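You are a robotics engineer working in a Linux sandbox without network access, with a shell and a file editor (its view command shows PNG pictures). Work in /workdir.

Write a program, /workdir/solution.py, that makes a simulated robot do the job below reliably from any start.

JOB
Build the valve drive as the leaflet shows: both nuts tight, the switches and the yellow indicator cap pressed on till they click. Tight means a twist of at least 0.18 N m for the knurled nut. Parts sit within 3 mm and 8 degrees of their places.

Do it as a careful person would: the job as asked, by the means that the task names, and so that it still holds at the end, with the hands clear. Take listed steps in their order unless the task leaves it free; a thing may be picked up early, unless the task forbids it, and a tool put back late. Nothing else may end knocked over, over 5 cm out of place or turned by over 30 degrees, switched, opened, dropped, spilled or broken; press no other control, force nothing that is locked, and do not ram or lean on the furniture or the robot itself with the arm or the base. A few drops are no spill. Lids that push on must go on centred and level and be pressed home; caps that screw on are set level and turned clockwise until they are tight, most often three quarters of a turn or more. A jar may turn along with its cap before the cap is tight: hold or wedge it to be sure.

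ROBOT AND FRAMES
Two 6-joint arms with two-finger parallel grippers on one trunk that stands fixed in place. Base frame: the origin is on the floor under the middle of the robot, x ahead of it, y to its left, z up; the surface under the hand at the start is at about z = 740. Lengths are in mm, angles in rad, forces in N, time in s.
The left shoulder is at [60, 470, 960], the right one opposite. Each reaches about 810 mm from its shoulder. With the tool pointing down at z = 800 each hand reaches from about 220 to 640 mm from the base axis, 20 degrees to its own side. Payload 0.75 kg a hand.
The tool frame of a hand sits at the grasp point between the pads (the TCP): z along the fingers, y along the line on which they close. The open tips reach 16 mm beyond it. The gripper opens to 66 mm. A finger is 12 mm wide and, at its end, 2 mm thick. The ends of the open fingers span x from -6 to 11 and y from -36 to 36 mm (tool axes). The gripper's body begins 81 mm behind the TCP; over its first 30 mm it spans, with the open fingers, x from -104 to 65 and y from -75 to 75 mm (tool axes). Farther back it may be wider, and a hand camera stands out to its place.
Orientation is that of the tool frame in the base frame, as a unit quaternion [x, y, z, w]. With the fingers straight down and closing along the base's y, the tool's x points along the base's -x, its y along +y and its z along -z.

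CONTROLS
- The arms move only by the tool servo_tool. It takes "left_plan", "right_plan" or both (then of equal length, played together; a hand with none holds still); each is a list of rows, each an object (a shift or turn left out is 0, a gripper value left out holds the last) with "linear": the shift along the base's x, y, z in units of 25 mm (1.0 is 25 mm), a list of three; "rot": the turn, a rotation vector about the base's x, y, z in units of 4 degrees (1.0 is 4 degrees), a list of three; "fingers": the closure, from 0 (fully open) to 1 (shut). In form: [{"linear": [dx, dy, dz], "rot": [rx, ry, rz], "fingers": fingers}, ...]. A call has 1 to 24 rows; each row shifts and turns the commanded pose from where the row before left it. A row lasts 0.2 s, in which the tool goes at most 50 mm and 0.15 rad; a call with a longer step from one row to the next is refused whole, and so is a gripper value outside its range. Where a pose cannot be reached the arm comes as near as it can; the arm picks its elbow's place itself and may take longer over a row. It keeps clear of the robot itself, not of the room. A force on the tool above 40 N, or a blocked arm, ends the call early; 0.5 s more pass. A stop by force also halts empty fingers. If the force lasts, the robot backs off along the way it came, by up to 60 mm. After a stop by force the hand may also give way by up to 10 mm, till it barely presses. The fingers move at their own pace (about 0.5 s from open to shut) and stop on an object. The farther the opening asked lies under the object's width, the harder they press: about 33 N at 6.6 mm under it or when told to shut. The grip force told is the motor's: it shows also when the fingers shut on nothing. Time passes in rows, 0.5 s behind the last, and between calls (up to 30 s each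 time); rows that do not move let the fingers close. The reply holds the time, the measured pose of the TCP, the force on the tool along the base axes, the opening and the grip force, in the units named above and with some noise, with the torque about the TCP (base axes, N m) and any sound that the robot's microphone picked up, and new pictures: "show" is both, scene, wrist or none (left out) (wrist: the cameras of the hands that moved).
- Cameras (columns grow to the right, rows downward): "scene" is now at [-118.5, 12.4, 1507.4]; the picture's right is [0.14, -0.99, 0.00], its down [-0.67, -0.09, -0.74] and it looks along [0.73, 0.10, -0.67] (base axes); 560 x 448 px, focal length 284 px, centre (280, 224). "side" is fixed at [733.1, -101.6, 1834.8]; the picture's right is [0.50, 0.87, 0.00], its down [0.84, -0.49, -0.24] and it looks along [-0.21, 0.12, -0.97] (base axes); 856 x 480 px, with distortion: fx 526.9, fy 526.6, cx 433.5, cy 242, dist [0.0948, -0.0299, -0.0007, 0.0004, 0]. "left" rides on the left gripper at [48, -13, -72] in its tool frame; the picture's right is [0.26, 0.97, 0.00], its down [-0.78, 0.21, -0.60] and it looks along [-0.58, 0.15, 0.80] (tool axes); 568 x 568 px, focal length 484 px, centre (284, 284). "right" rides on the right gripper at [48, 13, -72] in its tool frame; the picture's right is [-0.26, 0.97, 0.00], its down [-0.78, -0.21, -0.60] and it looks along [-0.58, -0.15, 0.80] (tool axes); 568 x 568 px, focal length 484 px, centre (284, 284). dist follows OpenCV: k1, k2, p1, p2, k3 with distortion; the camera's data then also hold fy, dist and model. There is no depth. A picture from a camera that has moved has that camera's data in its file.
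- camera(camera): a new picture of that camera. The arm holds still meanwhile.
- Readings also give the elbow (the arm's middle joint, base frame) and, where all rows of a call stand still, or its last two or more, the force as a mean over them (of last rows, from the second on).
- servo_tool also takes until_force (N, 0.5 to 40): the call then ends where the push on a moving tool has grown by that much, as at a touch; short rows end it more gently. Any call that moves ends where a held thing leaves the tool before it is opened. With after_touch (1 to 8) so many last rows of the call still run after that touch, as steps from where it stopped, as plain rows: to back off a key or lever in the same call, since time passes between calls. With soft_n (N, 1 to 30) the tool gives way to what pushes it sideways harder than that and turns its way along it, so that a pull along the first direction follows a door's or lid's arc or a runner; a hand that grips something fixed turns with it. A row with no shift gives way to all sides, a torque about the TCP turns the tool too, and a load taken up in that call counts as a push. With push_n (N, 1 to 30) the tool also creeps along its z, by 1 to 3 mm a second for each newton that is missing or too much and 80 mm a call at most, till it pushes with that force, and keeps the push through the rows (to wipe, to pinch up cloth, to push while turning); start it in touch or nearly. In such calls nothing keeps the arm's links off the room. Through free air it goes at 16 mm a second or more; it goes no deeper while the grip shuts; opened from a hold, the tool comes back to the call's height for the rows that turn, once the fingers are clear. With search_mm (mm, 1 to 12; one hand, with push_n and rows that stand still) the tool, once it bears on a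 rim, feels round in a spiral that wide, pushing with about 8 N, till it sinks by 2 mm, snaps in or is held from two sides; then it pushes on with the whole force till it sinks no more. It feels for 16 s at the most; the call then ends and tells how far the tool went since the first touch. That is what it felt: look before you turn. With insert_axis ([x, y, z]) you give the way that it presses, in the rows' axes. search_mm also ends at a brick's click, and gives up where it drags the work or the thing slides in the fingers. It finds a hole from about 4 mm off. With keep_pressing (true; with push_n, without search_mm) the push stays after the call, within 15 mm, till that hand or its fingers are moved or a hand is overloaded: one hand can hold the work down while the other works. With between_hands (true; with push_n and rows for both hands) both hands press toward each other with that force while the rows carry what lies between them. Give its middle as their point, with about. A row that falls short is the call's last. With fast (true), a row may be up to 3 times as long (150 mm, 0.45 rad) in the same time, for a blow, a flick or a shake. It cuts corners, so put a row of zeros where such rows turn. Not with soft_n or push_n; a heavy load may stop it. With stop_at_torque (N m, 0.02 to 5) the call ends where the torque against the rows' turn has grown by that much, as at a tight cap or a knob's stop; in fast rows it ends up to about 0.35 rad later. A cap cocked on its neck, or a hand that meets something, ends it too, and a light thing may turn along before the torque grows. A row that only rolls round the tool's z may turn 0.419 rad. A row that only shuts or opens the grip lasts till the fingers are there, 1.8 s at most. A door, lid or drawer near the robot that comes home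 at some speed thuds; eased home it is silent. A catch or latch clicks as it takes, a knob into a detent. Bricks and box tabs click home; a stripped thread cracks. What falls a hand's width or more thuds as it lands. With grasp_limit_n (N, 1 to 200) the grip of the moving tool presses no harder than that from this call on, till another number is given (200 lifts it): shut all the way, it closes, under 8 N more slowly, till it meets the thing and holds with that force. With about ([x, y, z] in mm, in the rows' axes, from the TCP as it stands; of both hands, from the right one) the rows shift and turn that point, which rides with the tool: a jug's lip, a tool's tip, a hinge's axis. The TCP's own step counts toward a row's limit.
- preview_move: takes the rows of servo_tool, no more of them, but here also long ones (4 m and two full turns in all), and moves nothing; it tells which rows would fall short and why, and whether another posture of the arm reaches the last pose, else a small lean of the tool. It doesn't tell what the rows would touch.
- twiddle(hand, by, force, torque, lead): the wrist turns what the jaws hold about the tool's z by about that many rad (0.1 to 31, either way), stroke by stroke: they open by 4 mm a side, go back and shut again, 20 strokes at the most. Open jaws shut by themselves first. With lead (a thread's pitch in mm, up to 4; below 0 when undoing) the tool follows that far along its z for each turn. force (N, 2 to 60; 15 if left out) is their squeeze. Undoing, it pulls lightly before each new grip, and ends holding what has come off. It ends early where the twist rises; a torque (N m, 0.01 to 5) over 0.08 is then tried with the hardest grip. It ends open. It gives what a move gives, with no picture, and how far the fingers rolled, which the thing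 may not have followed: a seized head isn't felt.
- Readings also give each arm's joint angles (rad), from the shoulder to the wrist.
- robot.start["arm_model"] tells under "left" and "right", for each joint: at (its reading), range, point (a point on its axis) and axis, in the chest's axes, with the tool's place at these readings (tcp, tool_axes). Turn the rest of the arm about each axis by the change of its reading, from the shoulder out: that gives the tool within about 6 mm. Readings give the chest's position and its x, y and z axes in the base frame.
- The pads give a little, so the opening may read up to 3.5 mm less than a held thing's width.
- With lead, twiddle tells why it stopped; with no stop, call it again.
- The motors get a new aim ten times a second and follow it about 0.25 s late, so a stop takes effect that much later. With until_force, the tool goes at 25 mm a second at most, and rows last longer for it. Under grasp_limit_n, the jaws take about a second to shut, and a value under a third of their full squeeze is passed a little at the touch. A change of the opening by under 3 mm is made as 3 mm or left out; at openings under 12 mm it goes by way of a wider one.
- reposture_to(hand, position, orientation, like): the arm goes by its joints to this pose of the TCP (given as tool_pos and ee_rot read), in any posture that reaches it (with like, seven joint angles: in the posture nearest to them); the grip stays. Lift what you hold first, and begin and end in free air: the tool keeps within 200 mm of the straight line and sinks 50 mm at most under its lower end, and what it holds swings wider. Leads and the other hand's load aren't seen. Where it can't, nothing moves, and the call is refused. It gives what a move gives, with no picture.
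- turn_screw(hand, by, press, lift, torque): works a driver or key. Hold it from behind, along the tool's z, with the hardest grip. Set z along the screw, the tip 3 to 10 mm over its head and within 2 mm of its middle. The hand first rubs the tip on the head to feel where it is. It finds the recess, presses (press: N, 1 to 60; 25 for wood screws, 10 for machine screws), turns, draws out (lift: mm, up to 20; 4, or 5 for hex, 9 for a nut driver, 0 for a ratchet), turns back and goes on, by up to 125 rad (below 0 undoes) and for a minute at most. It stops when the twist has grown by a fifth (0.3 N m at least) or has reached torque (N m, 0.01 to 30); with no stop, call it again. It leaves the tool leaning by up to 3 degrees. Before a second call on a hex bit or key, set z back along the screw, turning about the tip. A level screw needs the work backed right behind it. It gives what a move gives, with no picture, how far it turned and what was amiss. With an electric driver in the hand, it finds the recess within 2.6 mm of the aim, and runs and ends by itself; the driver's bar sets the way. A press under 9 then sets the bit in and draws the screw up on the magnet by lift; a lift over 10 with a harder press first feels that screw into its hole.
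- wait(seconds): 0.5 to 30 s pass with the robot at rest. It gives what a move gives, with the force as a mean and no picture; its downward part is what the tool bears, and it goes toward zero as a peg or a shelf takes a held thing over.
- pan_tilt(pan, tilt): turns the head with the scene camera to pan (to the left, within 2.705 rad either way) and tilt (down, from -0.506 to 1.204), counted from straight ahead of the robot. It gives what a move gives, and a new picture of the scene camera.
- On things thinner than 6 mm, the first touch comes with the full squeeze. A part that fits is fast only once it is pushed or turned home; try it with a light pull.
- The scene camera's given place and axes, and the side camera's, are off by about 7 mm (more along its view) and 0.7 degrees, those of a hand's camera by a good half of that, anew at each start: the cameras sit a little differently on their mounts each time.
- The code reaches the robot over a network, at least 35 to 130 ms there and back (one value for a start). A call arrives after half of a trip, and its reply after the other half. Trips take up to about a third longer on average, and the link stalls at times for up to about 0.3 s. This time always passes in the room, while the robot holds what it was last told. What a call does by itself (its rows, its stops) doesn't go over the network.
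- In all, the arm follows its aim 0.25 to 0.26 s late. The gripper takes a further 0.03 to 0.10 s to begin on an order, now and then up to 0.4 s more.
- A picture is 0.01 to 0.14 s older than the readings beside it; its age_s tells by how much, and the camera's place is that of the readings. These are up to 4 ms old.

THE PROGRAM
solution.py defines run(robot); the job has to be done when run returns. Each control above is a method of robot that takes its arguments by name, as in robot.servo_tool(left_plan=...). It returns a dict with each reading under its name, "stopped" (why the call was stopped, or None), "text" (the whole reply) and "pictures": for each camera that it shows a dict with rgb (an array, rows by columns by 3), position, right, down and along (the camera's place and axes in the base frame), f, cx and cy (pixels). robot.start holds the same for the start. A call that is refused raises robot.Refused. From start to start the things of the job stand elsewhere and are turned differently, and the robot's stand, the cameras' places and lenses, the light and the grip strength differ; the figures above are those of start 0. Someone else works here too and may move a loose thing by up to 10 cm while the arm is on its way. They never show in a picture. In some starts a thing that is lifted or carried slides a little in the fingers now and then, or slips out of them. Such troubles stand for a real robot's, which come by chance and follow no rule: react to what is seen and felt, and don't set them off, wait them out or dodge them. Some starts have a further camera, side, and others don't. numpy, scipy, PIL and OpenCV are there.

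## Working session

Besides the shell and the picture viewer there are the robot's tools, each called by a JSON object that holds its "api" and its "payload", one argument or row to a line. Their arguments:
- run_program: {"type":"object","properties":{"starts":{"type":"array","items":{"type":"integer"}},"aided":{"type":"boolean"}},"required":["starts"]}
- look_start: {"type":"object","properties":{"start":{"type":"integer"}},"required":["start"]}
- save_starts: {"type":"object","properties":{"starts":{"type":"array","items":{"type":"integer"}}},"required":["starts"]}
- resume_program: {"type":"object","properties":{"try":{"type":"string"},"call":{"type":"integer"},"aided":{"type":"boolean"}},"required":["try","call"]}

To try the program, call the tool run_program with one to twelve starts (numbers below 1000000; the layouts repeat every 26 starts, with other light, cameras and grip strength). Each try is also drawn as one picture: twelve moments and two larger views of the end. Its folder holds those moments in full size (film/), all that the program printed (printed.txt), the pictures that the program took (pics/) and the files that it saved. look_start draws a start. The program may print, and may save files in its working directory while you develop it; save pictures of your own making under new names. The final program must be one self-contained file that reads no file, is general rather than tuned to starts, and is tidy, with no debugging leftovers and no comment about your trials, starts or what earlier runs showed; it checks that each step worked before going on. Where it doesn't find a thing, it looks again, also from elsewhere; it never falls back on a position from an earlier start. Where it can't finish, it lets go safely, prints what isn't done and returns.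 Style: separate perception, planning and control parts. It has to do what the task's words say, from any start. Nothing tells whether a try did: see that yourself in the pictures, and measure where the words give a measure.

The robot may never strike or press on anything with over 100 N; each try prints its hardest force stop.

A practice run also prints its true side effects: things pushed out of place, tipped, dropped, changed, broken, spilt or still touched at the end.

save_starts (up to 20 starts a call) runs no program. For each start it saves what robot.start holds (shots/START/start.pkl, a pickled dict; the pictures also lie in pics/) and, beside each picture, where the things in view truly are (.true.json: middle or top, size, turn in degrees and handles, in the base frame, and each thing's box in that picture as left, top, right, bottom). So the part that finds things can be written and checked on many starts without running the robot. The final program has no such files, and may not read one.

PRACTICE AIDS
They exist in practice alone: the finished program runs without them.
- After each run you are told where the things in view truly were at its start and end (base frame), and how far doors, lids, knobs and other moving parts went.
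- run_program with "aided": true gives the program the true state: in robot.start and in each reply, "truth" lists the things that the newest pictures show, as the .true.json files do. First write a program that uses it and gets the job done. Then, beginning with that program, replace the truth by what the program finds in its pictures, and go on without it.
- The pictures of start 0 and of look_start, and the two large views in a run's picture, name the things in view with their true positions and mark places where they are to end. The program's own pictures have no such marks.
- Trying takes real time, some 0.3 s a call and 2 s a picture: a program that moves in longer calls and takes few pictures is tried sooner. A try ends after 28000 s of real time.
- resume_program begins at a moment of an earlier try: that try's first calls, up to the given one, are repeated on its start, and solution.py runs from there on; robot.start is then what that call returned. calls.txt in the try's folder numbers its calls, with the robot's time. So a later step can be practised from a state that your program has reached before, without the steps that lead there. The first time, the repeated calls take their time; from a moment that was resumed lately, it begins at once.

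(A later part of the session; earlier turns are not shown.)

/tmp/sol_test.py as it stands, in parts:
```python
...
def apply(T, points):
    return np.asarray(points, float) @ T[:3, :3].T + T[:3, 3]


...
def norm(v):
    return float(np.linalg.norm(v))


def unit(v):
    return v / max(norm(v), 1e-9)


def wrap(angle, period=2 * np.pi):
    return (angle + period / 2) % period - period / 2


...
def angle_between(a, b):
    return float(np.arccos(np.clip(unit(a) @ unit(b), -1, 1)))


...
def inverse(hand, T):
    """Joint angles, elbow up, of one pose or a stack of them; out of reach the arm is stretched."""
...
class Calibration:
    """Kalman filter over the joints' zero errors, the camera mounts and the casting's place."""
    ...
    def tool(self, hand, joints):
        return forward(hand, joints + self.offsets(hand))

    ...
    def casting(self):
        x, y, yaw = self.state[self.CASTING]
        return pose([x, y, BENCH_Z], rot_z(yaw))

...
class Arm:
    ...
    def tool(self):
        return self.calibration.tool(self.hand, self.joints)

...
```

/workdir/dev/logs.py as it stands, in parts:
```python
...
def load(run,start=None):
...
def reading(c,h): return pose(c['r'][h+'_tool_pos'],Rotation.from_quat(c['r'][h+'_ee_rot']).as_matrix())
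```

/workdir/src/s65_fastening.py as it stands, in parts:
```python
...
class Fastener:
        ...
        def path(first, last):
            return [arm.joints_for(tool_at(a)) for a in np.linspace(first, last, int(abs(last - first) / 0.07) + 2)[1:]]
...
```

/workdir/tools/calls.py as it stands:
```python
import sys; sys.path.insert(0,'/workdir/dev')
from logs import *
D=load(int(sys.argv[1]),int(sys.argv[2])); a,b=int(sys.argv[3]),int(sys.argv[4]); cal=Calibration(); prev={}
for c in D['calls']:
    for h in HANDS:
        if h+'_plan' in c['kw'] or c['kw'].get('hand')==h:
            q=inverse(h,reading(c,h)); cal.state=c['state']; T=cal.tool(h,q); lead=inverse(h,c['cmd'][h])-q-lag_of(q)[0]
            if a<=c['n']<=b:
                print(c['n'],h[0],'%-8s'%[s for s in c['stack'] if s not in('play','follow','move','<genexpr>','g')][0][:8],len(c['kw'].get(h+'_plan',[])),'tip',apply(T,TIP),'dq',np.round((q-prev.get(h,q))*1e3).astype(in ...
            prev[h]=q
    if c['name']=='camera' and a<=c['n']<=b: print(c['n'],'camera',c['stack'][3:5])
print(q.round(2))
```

```bash
cd /workdir; for s in 69 56; do echo == $s; grep -n "stroke\|roll \|turned\|snug\|== nut\|== switch" runs/026_start$s/notes.txt | grep -v "turned 297" | cut -c1-125 | tail -32; done; python3 - <<'E'
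import sys; sys.path.insert(0,'/workdir/dev')
from logs import *
D=load(26,69); print(D.keys()); c=D['calls'][-50]; print(c.keys(), c['r'].keys())
t=[c for c in D['calls'] if c.get('truth') or c['r'].get('truth')]; print(len(t))
sh=D['shots'][-5]; print(sh.keys()); print(sh.get('truth'))
E
```

```text
== 69
162:230 327s == nut
176:251 352s stroke left 297.00 0.00 None
200:305 493s turned 114.90 0.00 -0.27 [-0.8  1.9 -0.4] [-0.4 -1.   0.4 -0.3 -0.2  0. ] stopped in row 16 (left hand): the tor
201:306 495s snug 0.07 24.20
204:312 502s turned 5.71 0.00 -0.35 [-0.1  2.8 -0.1] [-0.6 -0.4  0.3  0.1  0.  -0. ] stopped in row 3 (left hand): the torque
205:313 504s snug 0.49 23.20
206:315 506s == nut
220:336 535s stroke right 33.00 48.00 52.00
223:338 540s roll 7.20 2.50
226:351 572s roll 4.53 2.50
229:367 608s roll 2.23 2.50
232:383 643s roll 0.83 2.50
235:397 672s roll 0.00 2.50
238:411 696s roll 0.00 2.50
241:418 706s turned 30.00 0.03 -0.04 [14.1 10.8 -6.2] [-0.9  0.7  0.6 -0.3 -0.3  0.2] 
244:427 717s turned 1.66 0.00 -0.13 [-14.   -7.9   0.5] [-0.1  0.9  1.3 -0.1  0.2  0. ] stopped in row 3 (right hand): the to
245:428 718s snug 0.04 24.50
248:439 732s turned 30.00 0.03 0.04 [14.4 11.3 -6.8] [-1.7 -0.2 -1.7 -0.3  0.3  0.3] 
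251:448 742s turned 1.10 0.00 0.01 [-11.7  -5.7  -1. ] [-0.7 -0.   0.2 -0.3  0.1  0. ] stopped in row 3 (right hand): the tor
252:449 744s snug 0.03 24.50
255:460 758s turned 30.00 0.00 -0.02 [14.2 10.  -5.9] [-1.   0.6  2.   0.   0.2 -0. ] 
258:469 768s turned 1.35 0.00 0.03 [-12.1  -7.4  -0.8] [-0.6 -0.3 -0.4 -0.2  0.1  0. ] stopped in row 3 (right hand): the tor
259:470 770s snug 0.06 24.50
262:479 782s turned 30.00 0.00 -0.10 [14.2 11.3 -5.6] [-1.3  0.  -0.3 -0.1  0.5  0.2] 
265:488 793s turned 2.42 0.00 -0.10 [-12.4  -6.4  -1. ] [-0.8 -0.1  0.6 -0.3 -0.1 -0. ] stopped in row 3 (right hand): the to
266:489 795s snug 0.05 24.50
269:500 807s turned 1.70 0.00 -0.07 [-13.7  -7.9   0.1] [-0.5  0.3  0.3 -0.4  0.4  0. ] stopped in row 3 (right hand): the to
270:501 808s snug 0.11 24.50
271:503 812s == switch
288:528 848s == switch
== 56
230:330 460s == nut
247:352 494s stroke right 297.00 0.00 None
271:402 632s turned 125.76 0.00 -0.24 [-5.8 -6.6 -0.1] [-0.1 -0.6 -0.4 -0.4 -0.2 -0. ] stopped in row 17 (right hand): the to
272:403 634s snug 0.51 23.30
275:409 641s turned 2.38 0.00 -0.31 [-4.7 -3.9  0.1] [ 0.5 -0.1  0.6 -0.3  0.  -0. ] stopped in row 3 (right hand): the torqu
276:410 643s snug 0.52 23.90
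278:412 646s == nut
299:450 700s stroke left 21.00 52.00 52.00
302:452 703s roll 7.20 2.50
305:470 740s roll 6.12 2.50
308:487 776s roll 4.60 2.50
311:504 812s roll 3.54 2.50
314:521 849s roll 2.17 2.50
317:538 885s roll 0.94 2.50
320:556 923s roll 0.00 2.50
323:568 946s roll 0.00 2.50
326:575 956s turned 18.29 0.00 -0.08 [10.7 -5.9  2.6] [ 0.5 -0.9  1.1 -0.4  0.2  0. ] stopped in row 4 (left hand): the torqu
327:576 956s snug 0.17 23.50
330:586 969s turned 18.23 0.00 0.03 [ 9.4 -3.8  1.6] [ 0.9 -2.   0.4 -0.7 -0.1  0. ] stopped in row 4 (left hand): the torque
331:587 970s snug 0.12 23.30
334:596 982s turned 21.00 0.00 0.27 [-6.4  1.5  1. ] [ 0.4 -1.4 -0.8 -0.5  0.6  0.7] 
337:605 993s turned 17.89 0.00 -0.12 [12.6 -7.7  0.4] [ 0.3 -1.3 -0.9 -0.4 -0.   0. ] stopped in row 4 (left hand): the torqu
338:606 994s snug 0.16 23.10
341:615 1006s turned 20.22 0.00 -0.03 [11.6 -6.2  2.1] [ 0.5 -1.4 -0.1 -0.7  0.4  0. ] stopped in row 4 (left hand): the torq
342:616 1007s snug 0.35 23.10
345:626 1019s turned 19.57 0.00 -0.10 [13.1 -6.5  0.9] [ 0.2 -0.9  0.5 -0.6  0.6  0. ] stopped in row 5 (left hand): the torq
346:627 1020s snug 0.20 23.10
349:638 1034s turned 19.46 0.00 -0.18 [13.8 -8.8  0.9] [ 0.6 -1.2 -0.7 -0.4  0.   0. ] stopped in row 4 (left hand): the torq
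350:639 1035s snug 0.19 23.10
351:641 1038s == switch
374:681 1099s == switch
dict_keys(['calls', 'shots', 'truth', 'notes', 'marks', 'final', 'dir', 'start'])
dict_keys(['n', 'name', 'stack', 'tag', 'kw', 'r', 'cmd', 'sag', 'state']) dict_keys(['stopped', 'text', 'time_s', 'left_tool_pos', 'left_ee_rot', 'left_force', 'left_wrist_torque', 'left_gripper_width', 'left_gripper_force', 'left_joint angles', 'left_elbow', 'right_tool_pos', 'right_ee_rot', 'right_force', 'right_wrist_torque', 'right_gripper_width', 'right_gripper_force', 'right_joint angles', 'right_elbow', "right joints allow a turn about the tool's z of", 'chest position', 'chest axes', 'head pan, tilt', 'truth'])
653
dict_keys(['h', 'tag', 'stack', 'n', 'shot', 'joints', 'opening', 'truth', 'cal', 'held', 'in_hand', 'parts', 'fitted', 'trays', 'leaflet', 'file', 'start', 'D'])
[{'name': 'valve drive casting', 'centre': [499.0, 11.0, 788.0], 'size': [250.0, 110.0, 95.0], 'yaw': -12.0, 'tilt': 0, 'foot_top_z': [740.0, 835.0]}, {'name': 'drive motor', 'centre': [445.0, 23.0, 778.0], 'size': [28.0, 28.0, 29.0], 'yaw': -138.0, 'tilt': 0, 'foot_top_z': [764.0, 793.0]}, {'name': 'small gear', 'centre': [466.0, 18.0, 793.0], 'size': [29.0, 29.0, 15.0], 'yaw': -170.0, 'tilt': 1, 'foot_top_z': [785.0, 801.0]}, {'name': 'medium gear', 'centre': [489.0, 13.0, 800.0], 'size': [35.0, 35.0, 15.0], 'yaw': -6.0, 'tilt': 1, 'foot_top_z': [792.0, 808.0]}, {'name': 'large gear', 'centre': [516.0, 8.0, 807.0], 'size': [41.0, 41.0, 15.0], 'yaw': -145.0, 'tilt': 1, 'foot_top_z': [799.0, 815.0]}, {'name': 'output wheel', 'centre': [545.0, 1.0, 817.0], 'size': [47.0, 47.0, 69.0], 'yaw': -78.0, 'tilt': 0, 'foot_top_z': [782.0, 851.0]}, {'name': 'top plate', 'centre': [500.0, 12.0, 822.0], 'size': [220.0, 52.0, 13.0], 'yaw': -12.0, 'tilt':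 0, 'foot_top_z': [816.0, 829.0]}, {'name': 'spacer sleeve', 'centre': [405.0, 32.0, 790.0], 'size': [18.0, 18.0, 52.0], 'yaw': -82.0, 'tilt': 0, 'foot_top_z': [764.0, 816.0]}, {'name': 'switch cam', 'centre': [544.0, -1.0, 825.0], 'size': [23.0, 27.0, 9.0], 'yaw': -14.0, 'tilt': 0, 'foot_top_z': [821.0, 830.0]}, {'name': 'spacer sleeve', 'centre': [593.0, -9.0, 790.0], 'size': [18.0, 18.0, 52.0], 'yaw': 44.0, 'tilt': 0, 'foot_top_z': [764.0, 816.0]}, {'name': 'switch cam', 'centre': [544.0, -1.0, 834.0], 'size': [23.0, 27.0, 9.0], 'yaw': -13.0, 'tilt': 0, 'foot_top_z': [830.0, 839.0]}, {'name': 'knurled nut', 'centre': [405.0, 32.0, 828.0], 'size': [26.0, 26.0, 14.0], 'yaw': -27.0, 'tilt': 0, 'foot_top_z': [821.0, 835.0]}, {'name': 'limit switch', 'centre': [510.0, -7.0, 831.0], 'size': [28.0, 12.0, 19.0], 'yaw': 168.0, 'tilt': 0, 'foot_top_z': [821.0, 840.0]}, {'name': 'knurled nut', 'centre': [593.0, -9.0, 828.0], 'size': [26.0, 26.0, 14.0], 'yaw': 160.0, 'tilt': 0, 'foot_top_z': [821.0, 835.0]}, {'name': 'limit switch', 'centre': [517.0, 24.0, 831.0], 'size': [28.0, 12.0, 19.0], 'yaw': 168.0, 'tilt': 0, 'foot_top_z': [821.0, 840.0]}, {'name': 'indicator cap', 'centre': [347.0, -63.0, 747.0], 'size': [26.0, 26.0, 15.0], 'yaw': -180.0, 'tilt': 0, 'foot_top_z': [740.0, 755.0]}]
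```

```bash
cd /workdir; cat > tools/nutyaw.py <<'E'
"nutyaw.py RUN [starts]: true yaw of the nut (relative to the casting) after each of the last strokes"
import sys; sys.path.insert(0,'/workdir/dev')
from logs import *
import re
run=int(sys.argv[1])
for D in ([load(run,int(s)) for s in sys.argv[2:]] or load(run)):
    notes=D['notes']; idx=[i for i,l in enumerate(notes) if ' stroke ' in l]
    for i in idx:
        j=next((k for k in range(i+1,len(notes)) if ' == ' in notes[k] or 'SETBACK' in notes[k]),len(notes)-1)
        a,b=int(notes[i].split()[0]),int(notes[j].split()[0])
        cal=next(s for s in D['shots'] if s['n']>=a)
        post=min((apply(cal['cal'].casting(),[x,0,90]) for x in POST_X),key=lambda p:min([norm(T[:2,3]-p[:2]) for n,T in cal['parts'] if n=='nut']))
        def yaw(c):
            tr=c['r'].get('truth') or []; nuts=[t for t in tr if t['name']=='knurled nut' and norm(np.array(t['centre'][:2])-post[:2])<40]; ca=[t for t in tr if t['name'] in('valve drive casting','top plate')]
            return (nuts[0]['yaw']-(ca[0]['yaw'] if ca else 0),nuts[0]['centre'][2]) if nuts else None
        ys=[(c['n'],yaw(c)) for c in D['calls'] if c['name']=='camera' and c['n']>=a]; ys=[(n,y) for n,y in ys if y]
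        out=[]
        for k in range(i,j):
            w=notes[k].split(); n=int(w[0])
            if w[2] in('turned','roll') and not (w[2]=='turned' and float(w[3])>290):
                pre=[y for m,y in ys if m<=n]; post_=[y for m,y in ys if m>n]
                d='%+.0f'%-wrap(post_[0][0]-pre[-1][0],360) if pre and post_ else '?'
                sn=notes[k+1].split() if 'snug' in notes[k+1] else None
                out.append('R%.1f>%s'%(float(w[3]),d) if w[2]=='roll' else '%.0f%s(%s)>%s'%(float(w[3]),'!' if sn else '',sn[3] if sn else w[5],d))
        print(D['start'],' '.join(notes[i].split()[3:]),'|',' '.join(out[-11:]))
E
python3 tools/nutyaw.py 26
```

```text
27 left 108.00 36.00 52.00 | R7.2>-57 R5.2>+63 R3.8>-45 R1.4>+13 R0.0>+28 R0.0>-0 4!(0.13)>+9 1!(0.51)>+13
27 left 297.00 16.00 None | 184!(0.55)>+158 9!(0.46)>+3
32 right 93.00 44.00 44.00 | R7.2>+20 R4.6>-10 R2.1>-52 R0.0>+41 R0.0>-0 40!(0.19)>+16 1!(0.11)>+2
32 left 159.00 16.00 48.00 | R7.2>-21 R4.8>-0 R2.4>-35 R0.0>+50 R0.0>-0 4!(0.45)>+20 11!(0.40)>+1
39 left 93.00 44.00 48.00 | R7.0>+26 R4.2>+2 R1.7>-30 R0.0>+3 R0.0>-0 35!(0.34)>+17 2!(0.12)>-0
39 left 297.00 16.00 None | 150!(0.06)>+149 3!(0.51)>+10
48 right 297.00 0.00 None | 145!(0.56)>+123 16!(0.48)>+2
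48 left 30.00 52.00 48.00 | R7.2>-2 R4.9>-0 R2.5>-40 R0.1>+44 R0.0>-0 23!(0.09)>+13 26!(0.22)>+1
49 left 297.00 16.00 None | 149!(0.37)>+122 16!(0.51)>+2
49 left 147.00 20.00 52.00 | R7.2>+177 R6.0>+157 R4.0>+140 R2.5>+106 R0.7>+117 R0.4>+23 R0.2>-0 11!(0.30)>+14 5!(0.45)>+8
56 right 297.00 0.00 None | 126!(0.51)>+125 2!(0.52)>+5
56 left 21.00 52.00 52.00 | R2.2>+1 R0.9>-40 R0.0>+24 R0.0>-0 18!(0.17)>+18 18!(0.12)>+1 21(0.27)>-0 18!(0.16)>-0 20!(0.35)>+1 20!(0.20)>-0 19!(0.19)>-0
57 left 297.00 16.00 None | 
57 left 285.00 16.00 None | 285(-0.05)>-66 285(-0.09)>-88 285(-0.03)>-90 284(-0.01)>+177 14!(0.42)>-0
57 left 42.00 32.00 44.00 | R7.2>+66 R5.8>+122 R4.1>-168 R2.2>-118 R0.1>+82 R0.0>-0 39(0.30)>+35 2!(0.15)>-0 1!(0.11)>+1
60 left 111.00 44.00 48.00 | R2.3>-85 R0.9>+1 R1.2>-1 R1.3>-14 R1.1>-4 R1.2>+2 R1.4>? R0.7>? R0.6>? 40!(0.37)>? 2!(0.06)>?
60 left 297.00 16.00 None | 166!(0.48)>+140 2!(0.24)>-0
63 left 297.00 16.00 None | 
69 left 297.00 0.00 None | 115!(0.07)>+110 6!(0.49)>+11
69 right 33.00 48.00 52.00 | R0.0>-5 R0.0>-0 30(-0.04)>+18 2!(0.04)>-0 30(0.04)>+1 1!(0.03)>-0 30(-0.02)>+1 1!(0.06)>-0 30(-0.10)>-0 2!(0.05)>-0 2!(0.11)>-0
77 left 297.00 16.00 None | 119!(0.40)>+116 3!(0.35)>-0
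77 left 297.00 0.00 None | 118!(0.51)>+116 1!(0.31)>-0
```

```bash
cd /workdir; cat > tools/pushed.py <<'E'
"pushed.py RUN [starts]: when the casting truly moved"
import sys; sys.path.insert(0,'/workdir/dev')
from logs import *
run=int(sys.argv[1])
for D in ([load(run,int(s)) for s in sys.argv[2:]] or load(run)):
    prev=None; out=[]
    for c in D['calls']:
        if c['name'] not in('camera','pan_tilt'): continue
        t=[t for t in c['r'].get('truth') or [] if t['name']=='valve drive casting']
        if not t: continue
        p=np.r_[t[0]['centre'][:2],t[0]['yaw']]
        if prev is not None and (norm(p[:2]-prev[1][:2])>1.9 or abs(p[2]-prev[1][2])>1.5):
            acts={s for k in D['calls'] if prev[0]<k['n']<c['n'] for s in k['stack'] if s in('rub','screw','thread','push_home','surround','pick','drag','set_down','release','press')}
            step=[l.split('== ')[1] for l in D['notes'] if ' == ' in l and int(l.split()[0])<c['n']][-1]
            out.append('%d-%d %s %s %s'%(prev[0],c['n'],step,'/'.join(sorted(acts)),(p-prev[1]).astype(int)))
        prev=(c['n'],p)
    print(D['start'],'; '.join(out))
E
python3 tools/pushed.py 26; python3 tools/calls.py 26 57 345 349 | cut -c1-220;  python3 tools/calls.py 26 27 348 366 | cut -c1-220
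```

```text
27 252-270 nut rub/surround [  10    2 -357]
32 
39 282-300 nut rub/surround [2 1 1]
48 
49 
56 
57 386-397 nut screw/surround [-6  5 -2]; 492-510 nut rub/surround [  8 -10  -4]
60 370-384 nut rub/surround [ 1 -8 -4]; 399-416 nut rub/surround [  2 -21 -10]; 420-436 nut rub/surround [ 5 -3 -1]
63 418-425 nut pick [-2  3 -2]; 425-430 nut  [-2  3 -2]
69 
70 
77 
345 camera ['gauge', 'look_at']
346 l surround 2 tip [420.6  74.2 856.7] dq [ -4 -20  97   4 -77  11] lead [ -8 -10  -1   4  -1   0] F [ 14 -18   0] 34.8  
347 l surround 4 tip [421.7  77.3 834.9] dq [ -5 -15 100   1 -93   9] lead [-6 -5  0  4  1 -1] F [ 11 -13  -1] 34.8  
348 l surround 4 tip [420.6  74.7 871.6] dq [   2    9 -139    3  137  -18] lead [  2  51 -78  -8  43  -7] F [-8 10 -1] 34.8  
349 l travel   22 tip [450.7 100.5 920.7] dq [ -114  -360   484   111  -456 -2641] lead [-10  -4 -16   8   7 -13] F [ 11 -10   1] 65.8  
[-0.1 -0.4  2.1 -0.   1.4 -0.1]
348 l grip     1 tip [580.5  60.4 830.5] dq [  0   0   0  -5   3 -13] lead [ -1 -15  11   9  -2 -14] F [ 6 -4 -2] 34.8  
349 l screw    5 tip [571.8  66.5 866.9] dq [  3 -81  28  -5  65   4] lead [ -2 -24  16   9  -7  -9] F [ 14 -11  -2] 34.8  
350 l sync     0 tip [571.2  67.1 865.9] dq [-1  0  2  2  1 -2] lead [ -1 -24  14   7  -8  -8] F [-2  2 -2] 34.8  
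351 l travel   5 tip [564.4  64.9 869. ] dq [  64    8  -22 -211   60  473] lead [  1  22 -14  -4   2   3] F [-10  10   0] 65.8  
352 camera ['gauge', 'look_at']
353 l travel   8 tip [420.1  93.4 922.4] dq [  67 -274  236  249  386 -521] lead [  4 -14   7   4  -1   0] F [  9 -10   0] 65.8  
354 camera ['view', 'relocate_casting']
355 l travel   8 tip [565.9  64.1 868.8] dq [ -68  284 -256 -249 -373  509] lead [ -2  24 -17  -1  -5  -1] F [-11  10   1] 65.8  
356 camera ['gauge', 'look_at']
357 l surround 3 tip [574.1  58.5 853.2] dq [ -3  59 -59   3  -7  -5] lead [ -5  22 -12   6  -3  -7] F [-12  10  -1] 34.8  
358 l surround 4 tip [581.3  59.5 828.2] dq [ -9  55 -22  -2 -31  -1] lead [ -1  23 -15  -2  -2  -3] F [-11  10   1] 34.8  
359 l settle   1 tip [581.6  57.4 830.4] dq [  2   3 -12   2   6  -5] lead [ 2 16  0 -4 -8  2] F [-12  12   0] 34.8  
360 l settle   2 tip [578.4  60.1 824.5] dq [ 0  0 15  1  2  2] lead [ 1 17 -2 -2  1  2] F [ 4 -3  1] 34.8  
361 l grip     1 tip [578.1  60.1 824. ] dq [ 1 -2  5 -4 -5  8] lead [ 0 19 -8  2  5 -6] F [ 2 -2  3] 24.0  
362 l screw    9 tip [577.3  60.4 824. ] dq [ -7 -15  29  24 -27 -29] lead [ -116    36   -53   473    26 -1040] F [-11  10  -2] 23.5 stopped in row 3 (left hand): the torque grew by the amount asked; the 
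363 l screw    5 tip [577.4  60.8 824.1] dq [ -37  -17   28  145  -36 -307] lead [ -5 -21   9  18 -25 -70] F [ 5 -6  2] 23.8  
364 l grip     1 tip [579.6  59.2 825.5] dq [  0   1  -3  -1 -10 -47] lead [ -5 -23  12  19 -15 -23] F [ 9 -8 -2] 34.8  
365 l screw    4 tip [570.7  65.4 861.7] dq [  4 -91  52  -9  42   3] lead [  0 -17  -8  16  13 -10] F [ 14 -12  -2] 34.8  
366 l sync     0 tip [570.   65.5 861.6] dq [ 0 -2  4  3  0 -1] lead [  0 -15 -11  12  14  -9] F [ 0 -1 -2] 34.8  
[-0.  -0.4  2.1 -0.   1.4 -0. ]
```

```bash
cd /workdir; python3 - <<'E'
import sys; sys.path.insert(0,'/workdir/dev')
from logs import *
import re,collections
for D in load(26):
    for c in D['calls']:
        t=c['r'].get('text','')
        if 'out of reach' in t or 'would meet' in t: print(D['start'],c['n'],c['stack'][2:5],re.findall(r'[^\n]*(?:out of reach|would meet)[^\n]*',t)[0][:230], c['r'][[k for k in c['kw'] if k.endswith('_plan')][0][:-5]+'_joint angles'] if any(k.endswith('_plan') for k in c['kw']) else '')
E
python3 tools/calls.py 26 27 252 270 | cut -c1-200;  python3 tools/calls.py 26 57 492 510 | cut -c1-200
```

```text
49 608 ['release', 'bring', 'advance'] right hand out of reach, approached as far as the arm can: row 1 (row 1: the arm can't take that pose from this posture; short by 0.0 mm and 0.052 rad) [0.984, 1.004, 0.0, 0.805, -0.269, 0.644, 0.333]
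56 149 ['move', 'lower', 'thread'] left hand out of reach, approached as far as the arm can: row 8 (row 8: joint 2 at its end (1 is at the shoulder); short by 4.0 mm and 0.0 rad) [0.771, 1.169, 0.0, 0.312, 0.01, 1.157, -0.117]
56 404 ['screw', 'tighten', 'advance'] right hand out of reach, approached as far as the arm can: row 1 (row 1: the arm is stretched; short by 0.0 mm and 0.052 rad) [0.855, 1.072, 0.0, 0.541, -0.04, 1.56, -0.209]
56 411 ['screw', 'tighten', 'advance'] right hand out of reach, approached as far as the arm can: row 1 (row 1: the arm is stretched; short by 0.0 mm and 0.052 rad) [0.859, 1.021, 0.0, 0.637, -0.044, 1.511, -2.368]
57 228 ['release', 'bring', 'advance'] left hand out of reach, approached as far as the arm can: row 1 (row 1: the arm is stretched; short by 0.0 mm and 0.052 rad) [0.733, 1.145, 0.0, 0.586, -0.344, 0.906, 0.621]
57 437 ['release', 'bring', 'advance'] left hand out of reach, approached as far as the arm can: row 1 (row 1: the arm can't take that pose from this posture; short by 0.0 mm and 0.07 rad) [0.534, 0.986, 0.0, 0.831, 0.593, 0.801, -1.021]
252 camera ['gauge', 'look_at']
253 r surround 4 tip [559.2  42.6 854.8] dq [  12   77 -104  -75   22   78] lead [  3  27 -22  -7   2   9] F [-11  -9   3] 39.0  
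254 r surround 4 tip [566.   51.9 832.2] dq [  4  85 -89 -13   2  15] lead [  3  26 -20  -5   1   6] F [-11  -9   2] 39.0  
255 r settle   1 tip [566.1  52.  832.3] dq [ 0  0 -1 -1  0  1] lead [  2  26 -20  -3   0   5] F [-11  -9   3] 39.0  
256 r settle   1 tip [567.4  52.2 833.6] dq [  0   1  -6 -18   1  15] lead [  1  26 -16  14  -9 -10] F [-10  -9   3] 39.0  
257 r grip     1 tip [567.1  53.6 834.6] dq [ -1   1  -1  28  -2 -26] lead [  2  25 -15 -15  -7  16] F [-5 -4  3] 29.0  
258 r rub      24 tip [561.3  77.4 844. ] dq [  31   43 -112  -82   47   95] lead [  1  -5  14  15  -8 -10] F [15 13 -2] 29.0  
259 r rub      2 tip [551.7  70.2 844.6] dq [  1 -58 114  69 -52 -75] lead [-5  2  1  9 -2 -5] F [12 10 -2] 29.0  
260 r rub      24 tip [564.6  80.3 840.5] dq [  -2   90 -169  -89   78   92] lead [  5  -8  11   7 -10   4] F [16 15 -4] 29.0  
261 r rub      3 tip [546.7  75.  841.9] dq [ 12 -83 162  81 -74 -85] lead [-15  -4   9  18  -7 -14] F [13 14 -2] 28.8  
262 r rub      24 tip [571.1  74.  839.6] dq [ -23   81 -154  -80   65   82] lead [16 -5  4  7 -2  5] F [18 14 -4] 29.2  
263 r rub      3 tip [554.9  66.5 840.7] dq [   6  -83  163  105  -70 -109] lead [ 3 -1  0 -5 -3 12] F [14 13 -5] 29.0  
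264 r rub      24 tip [577.   65.4 836.4] dq [ -18   80 -151 -114   69  120] lead [29 -2 -7 17 -2 -6] F [19 12 -4] 29.5  
265 r rub      3 tip [561.   57.4 836.3] dq [   4  -81  164  117  -73 -122] lead [ 18   1 -12  -7   0  13] F [14  9 -4] 29.2  
266 r roll_dow 5 tip [565.5  52.7 832.8] dq [-9  6 -3 -1  1 -2] lead [ -2  34 -29 -15   6  13] F [-10  -8   3] 39.2  
267 r roll_dow 6 tip [551.8  39.1 872.1] dq [  -3 -140  136   12   10  -12] lead [-3 -6 -4  3 -4 -1] F [12 11 -5] 39.2  
268 r sync     0 tip [551.8  39.1 872.2] dq [0 0 0 0 0 0] lead [-3 -6 -4  4 -4 -1] F [ 1  0 -1] 39.2  
269 r travel   2 tip [550.5  32.5 867.4] dq [ -4 -13  39  17 -19 -24] lead [ -3 -11   8  33 -20 -31] F [12 10 -4] 66.0  
270 camera ['gauge', 'look_at']
[-0.  -0.4  2.1 -0.   1.4 -0. ]
492 camera ['gauge', 'look_at']
493 l surround 4 tip [593.1  61.5 853.7] dq [ -9  55 -55  10   1 -21] lead [ -6  34 -35   9   9 -12] F [-8  8  2] 38.9  
494 l surround 4 tip [606.7  60.  830.7] dq [-10  80 -71 -19  -8  21] lead [ -3  27 -18  14  -6 -17] F [-6  7  2] 38.9  
495 l settle   1 tip [606.5  59.4 830.3] dq [ -1   1  -2  10  -1 -13] lead [  2  25 -12  -1  -9  -1] F [-7  5  3] 38.9  
496 l settle   1 tip [606.1  58.  831. ] dq [  1  -1  -1   8  -3 -10] lead [  2  22 -12  -1  -6   1] F [-9  9  1] 38.9  
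497 l grip     1 tip [605.8  57.2 830.8] dq [  0   2  -4  10   2 -10] lead [  2  20  -8 -12  -8  11] F [-8  6  2] 29.0  
498 l rub      24 tip [620.6  57.3 839.4] dq [-15  25 -69  24  19 -30] lead [-18  -1  -1   3   4 -14] F [ 15 -15  -3] 29.6  
499 l rub      2 tip [615.4  69.9 837.8] dq [ -8 -41  83 -41 -28  39] lead [-2  0 -4  1  2  1] F [ 8 -8 -3] 29.0  
500 l rub      24 tip [626.8  70.9 830.8] dq [-13  52 -85  53  41 -62] lead [  3 -12   2  -9  -9   9] F [ 13 -11  -4] 29.0  
501 l rub      2 tip [615.6  72.9 830.8] dq [ 11 -40  80 -56 -31  68] lead [  0 -12   1   4  -8  -6] F [ 12 -11  -5] 29.0  
502 l rub      24 tip [627.7  72.7 832.6] dq [-14  34 -72  49  26 -63] lead [ 5 -6 -6 -2 -4  4] F [ 12 -10  -6] 29.0  
503 l rub      2 tip [616.3  74.8 831.5] dq [ 11 -36  73 -45 -22  53] lead [  3 -10   1  -1 -12   4] F [ 12 -11  -4] 29.0  
504 l rub      24 tip [629.1  71.7 828.7] dq [-11  51 -90  46  27 -53] lead [  5 -21  12  -3  -9   3] F [ 14 -11  -4] 29.0  
505 l rub      2 tip [617.9  75.9 830.4] dq [  7 -49  94 -52 -39  61] lead [  6 -11  -3   5  -1  -4] F [ 11 -11  -5] 29.0  
506 l roll_dow 6 tip [616.1  74.4 829.7] dq [ 5  3 -7  5 14 -2] lead [ 28  26 -17   7  -6   0] F [-7  9  3] 38.3  
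507 l roll_dow 6 tip [602.6  83.5 871.1] dq [   4 -123   89   25   32  -24] lead [ 8 -3 -9 -4  5  3] F [10 -9 -3] 38.9  
508 l sync     0 tip [602.3  84.2 870.6] dq [ 0  0  0 -2  5  1] lead [ 7 -3 -9 -2  0  2] F [-2  2 -2] 38.9  
509 l travel   4 tip [582.9  63.5 866.2] dq [ 43  -7  33 -27 -27  44] lead [ -4 -14   7  -7 -14   3] F [ 10 -11  -4] 66.1  
510 camera ['gauge', 'look_at']
[-0.1 -0.4  2.1 -0.   1.4 -0.1]
```

```bash
cd /workdir; cat > tools/rubs.py <<'E'
"rubs.py RUN: where the fingertips are, relative to the nut, at the end of each rubbing call (along, across, over the plate)"
import sys; sys.path.insert(0,'/workdir/dev')
from logs import *
run=int(sys.argv[1])
for D in ([load(run,int(s)) for s in sys.argv[2:]] or load(run)):
    cal=Calibration(); line=None
    for c in D['calls']:
        ks=[k for k in c['kw'] if k.endswith('_plan')]
        if not ks or 'roll_down' not in c['stack']: continue
        h=ks[0][:-5]; cal.state=c['state']; T=cal.tool(h,inverse(h,reading(c,h))); C=cal.casting(); tip=apply(T,TIP)
        post=min((apply(C,[x,0,PLATE_TOP]) for x in POST_X),key=lambda p:norm(p-tip)); way=unit(T[:3,2]*[1,1,0]); d=tip-post
        lean=angle_between(T[:3,2],-Z); v='%.0f,%.0f,%.0f'%(d@way,d@np.cross(Z,way),d[2]-5*np.sin(lean))
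        if 'grip' in c['stack']:
            if line: print(line)
            hh=[l for l in D['notes'] if ' roll ' in l and int(l.split()[0])<c['n']][-1].split()[3]
            line='%d %d %s h%s start %s:'%(D['start'],c['n'],h[0],hh,v)
        elif 'rub' in c['stack']: line+=(' [%s]' if len(c['kw'][ks[0]])==24 else ' %s')%v+('!' if c['r']['stopped'] else '')
    if line: print(line)
E
python3 tools/rubs.py 26 27 57 39 60 32 69| cut -c1-170
```

```text
27 239 r h7.20 start -0,-0,11: [12,3,14] 1,2,13 [18,6,17] 0,3,13 [15,4,11] -1,2,11 [18,6,16] 3,17,18
27 257 r h5.25 start 1,1,10: [17,19,19] 6,23,20 [21,18,16] 7,29,17 [20,9,15] 4,18,16 [16,-0,12] 0,8,12
27 284 r h3.78 start 1,-1,8: [15,3,3] -1,3,6 [19,4,2] 0,2,7 [24,8,11] 5,21,17 [20,4,4] -0,2,7
27 300 r h1.41 start -0,-0,5: [18,4,8] 0,3,7 [28,27,11] 8,30,12 [22,6,8] 7,21,15 [27,27,10] 8,30,12
27 323 r h0 start -0,-1,6: [17,-1,7] 1,-0,9 [21,-0,5] 1,-1,8
57 447 l h7.20 start 2,-1,11: [18,23,18] 10,27,20 [20,24,16] 11,28,19 [20,25,16] 12,28,18 [17,7,17] 8,13,21
57 463 l h5.85 start 0,0,11: [19,22,16] 10,27,18 [17,14,18] 7,19,20 [19,26,14] 9,29,16 [15,6,16] 5,14,16
57 479 l h4.13 start 2,-0,8: [19,22,14] 11,27,15 [16,5,13] 6,7,18 [11,2,7] 0,1,8 [17,14,15] 9,18,17
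57 497 l h2.19 start 0,-0,7: [14,5,15] 5,15,14 [16,20,7] 4,18,7 [16,22,8] 4,20,7 [18,21,4] 6,21,6
57 517 l h0.15 start 1,-0,6: [17,22,12] 7,28,12 [17,24,10] 8,28,13
39 251 r h7.04 start 0,-1,11: [10,2,10] -1,1,11 [15,3,10] -2,1,10 [16,3,9] -0,1,9 [15,3,9] -1,1,10
39 269 r h4.21 start 0,1,9: [10,2,5] -0,1,6 [16,3,5] -0,1,6 [16,3,6] -0,1,7 [16,3,3] -0,1,5
39 287 r h1.69 start 0,0,7: [9,2,3] -1,1,5 [16,3,5] -1,1,6 [16,3,5] 0,1,6 [12,20,14] 1,20,14
39 304 r h0.00 start -1,0,6: [13,18,14] 2,17,14 [19,14,12] 3,17,14
60 282 l h7.20 start -0,-1,10: [1,1,13] [-1,2,12] [0,2,11] [0,1,12]
60 294 l h6.34 start 1,-0,10: [2,2,11] [2,2,10] [2,2,10] [1,2,8]
60 306 l h4.26 start 2,-1,10: [1,2,9] [0,2,7] [1,2,8] [0,2,7]
60 318 l h2.30 start 1,0,7: [0,2,7] [-0,2,8] [1,2,8] [-2,3,10]
60 331 l h0.88 start -1,0,6: [-1,2,7] [-1,2,7] [-1,2,7]
60 342 l h1.24 start 1,0,8: [19,5,8] 2,2,11 [22,6,7] 2,3,11 [22,7,7] 1,3,11
60 362 l h1.26 start -0,-1,5: [19,4,7] 1,19,16 [-3,28,11]!
60 374 l h1.13 start 1,-1,7: [17,4,4] 2,3,9 [21,7,7] -6,44,13 [11,20,8]!
60 393 l h1.19 start 1,-0,6: [-7,26,6]!
60 403 l h1.36 start 1,-0,8: [18,6,11] -8,41,8 [21,3,5] 1,3,11 [21,4,5] 2,4,9 [11,45,8] -9,39,8
60 425 l h0.67 start 2,-0,8: [16,3,10] -16,44,13 [25,6,10] 0,8,11 [24,4,7] 1,7,11
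32 358 r h7.17 start -0,-0,11: [-0,2,12] [-0,2,11] [5,3,11] -2,2,11 [-1,2,10]
32 371 r h4.57 start 1,-0,9: [-0,2,9] [6,3,10] 1,3,10 [6,3,9] 0,3,8 [1,3,9]
32 385 r h2.13 start 1,0,7: [1,2,9] [0,2,7] [2,2,9] [1,12,15]
32 397 r h0.00 start 1,2,7: [1,12,15] [7,13,15] 1,15,15
32 453 r h7.20 start -0,0,10: [1,2,13] [1,2,12] [1,2,12] [0,3,10]
32 465 r h4.78 start 1,-0,10: [-0,3,9] [0,2,8] [0,3,7] [0,3,6]
32 479 r h2.41 start -0,1,5: [0,2,6] [-0,3,6] [-1,3,5] [-1,2,5]
32 491 r h0.00 start 2,-0,8: [2,2,9] [-0,2,8]
69 342 r h7.20 start -0,-1,11: [0,2,12] [-0,2,12] [-0,2,12] [0,3,11]
69 354 r h4.53 start 0,-1,9: [11,3,8] 1,3,10 [16,8,15] 9,14,18 [14,4,8] 3,3,9 [20,15,14] 11,15,17
69 370 r h2.23 start 2,-0,8: [17,12,14] 9,15,16 [19,15,13] 9,15,16 [19,15,13] 8,15,16 [20,15,14] 9,16,14
69 386 r h0.83 start 2,-1,7: [19,15,13] 9,16,15 [16,8,12] 8,15,14 [19,16,12] 10,16,15
69 402 r h0.00 start 1,1,6: [19,15,12] 8,16,14 [19,16,12] 8,16,14
```

```bash
cd /workdir; wc -l src/*.py; cat tools/sub.py
```

```text
   248 src/s10_geometry.py
   212 src/s20_models.py
   135 src/s22_job.py
    82 src/s25_kinematics.py
   279 src/s30_tracking.py
    91 src/s35_calibration.py
   119 src/s38_room.py
    59 src/s40_finding.py
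   285 src/s42_spotting.py
   372 src/s45_planning.py
   259 src/s50_arm.py
   274 src/s55_eyes.py
   208 src/s60_handling.py
   188 src/s65_fastening.py
   106 src/s70_building.py
  2917 total
def sub(f,a,b,n=1):
    f='/workdir/src/'+f if '/' not in f else f
    import glob; f=glob.glob(f+'*')[0] if not f.endswith('.py') else f
    s=open(f).read(); assert s.count(a)>=1,(f,a); assert n!=1 or s.count(a)==1,(f,a,s.count(a)); open(f,'w').write(s.replace(a,b))
def between(f,a,b,new):
    "replace from the start of a up to (not including) b"
    import glob; f=glob.glob('/workdir/src/'+f+'*')[0]; s=open(f).read(); i=s.index(a); j=s.index(b,i) if b else len(s); assert s.count(a)==1,(a,s.count(a)); open(f,'w').write(s[:i]+new+s[j:])
```

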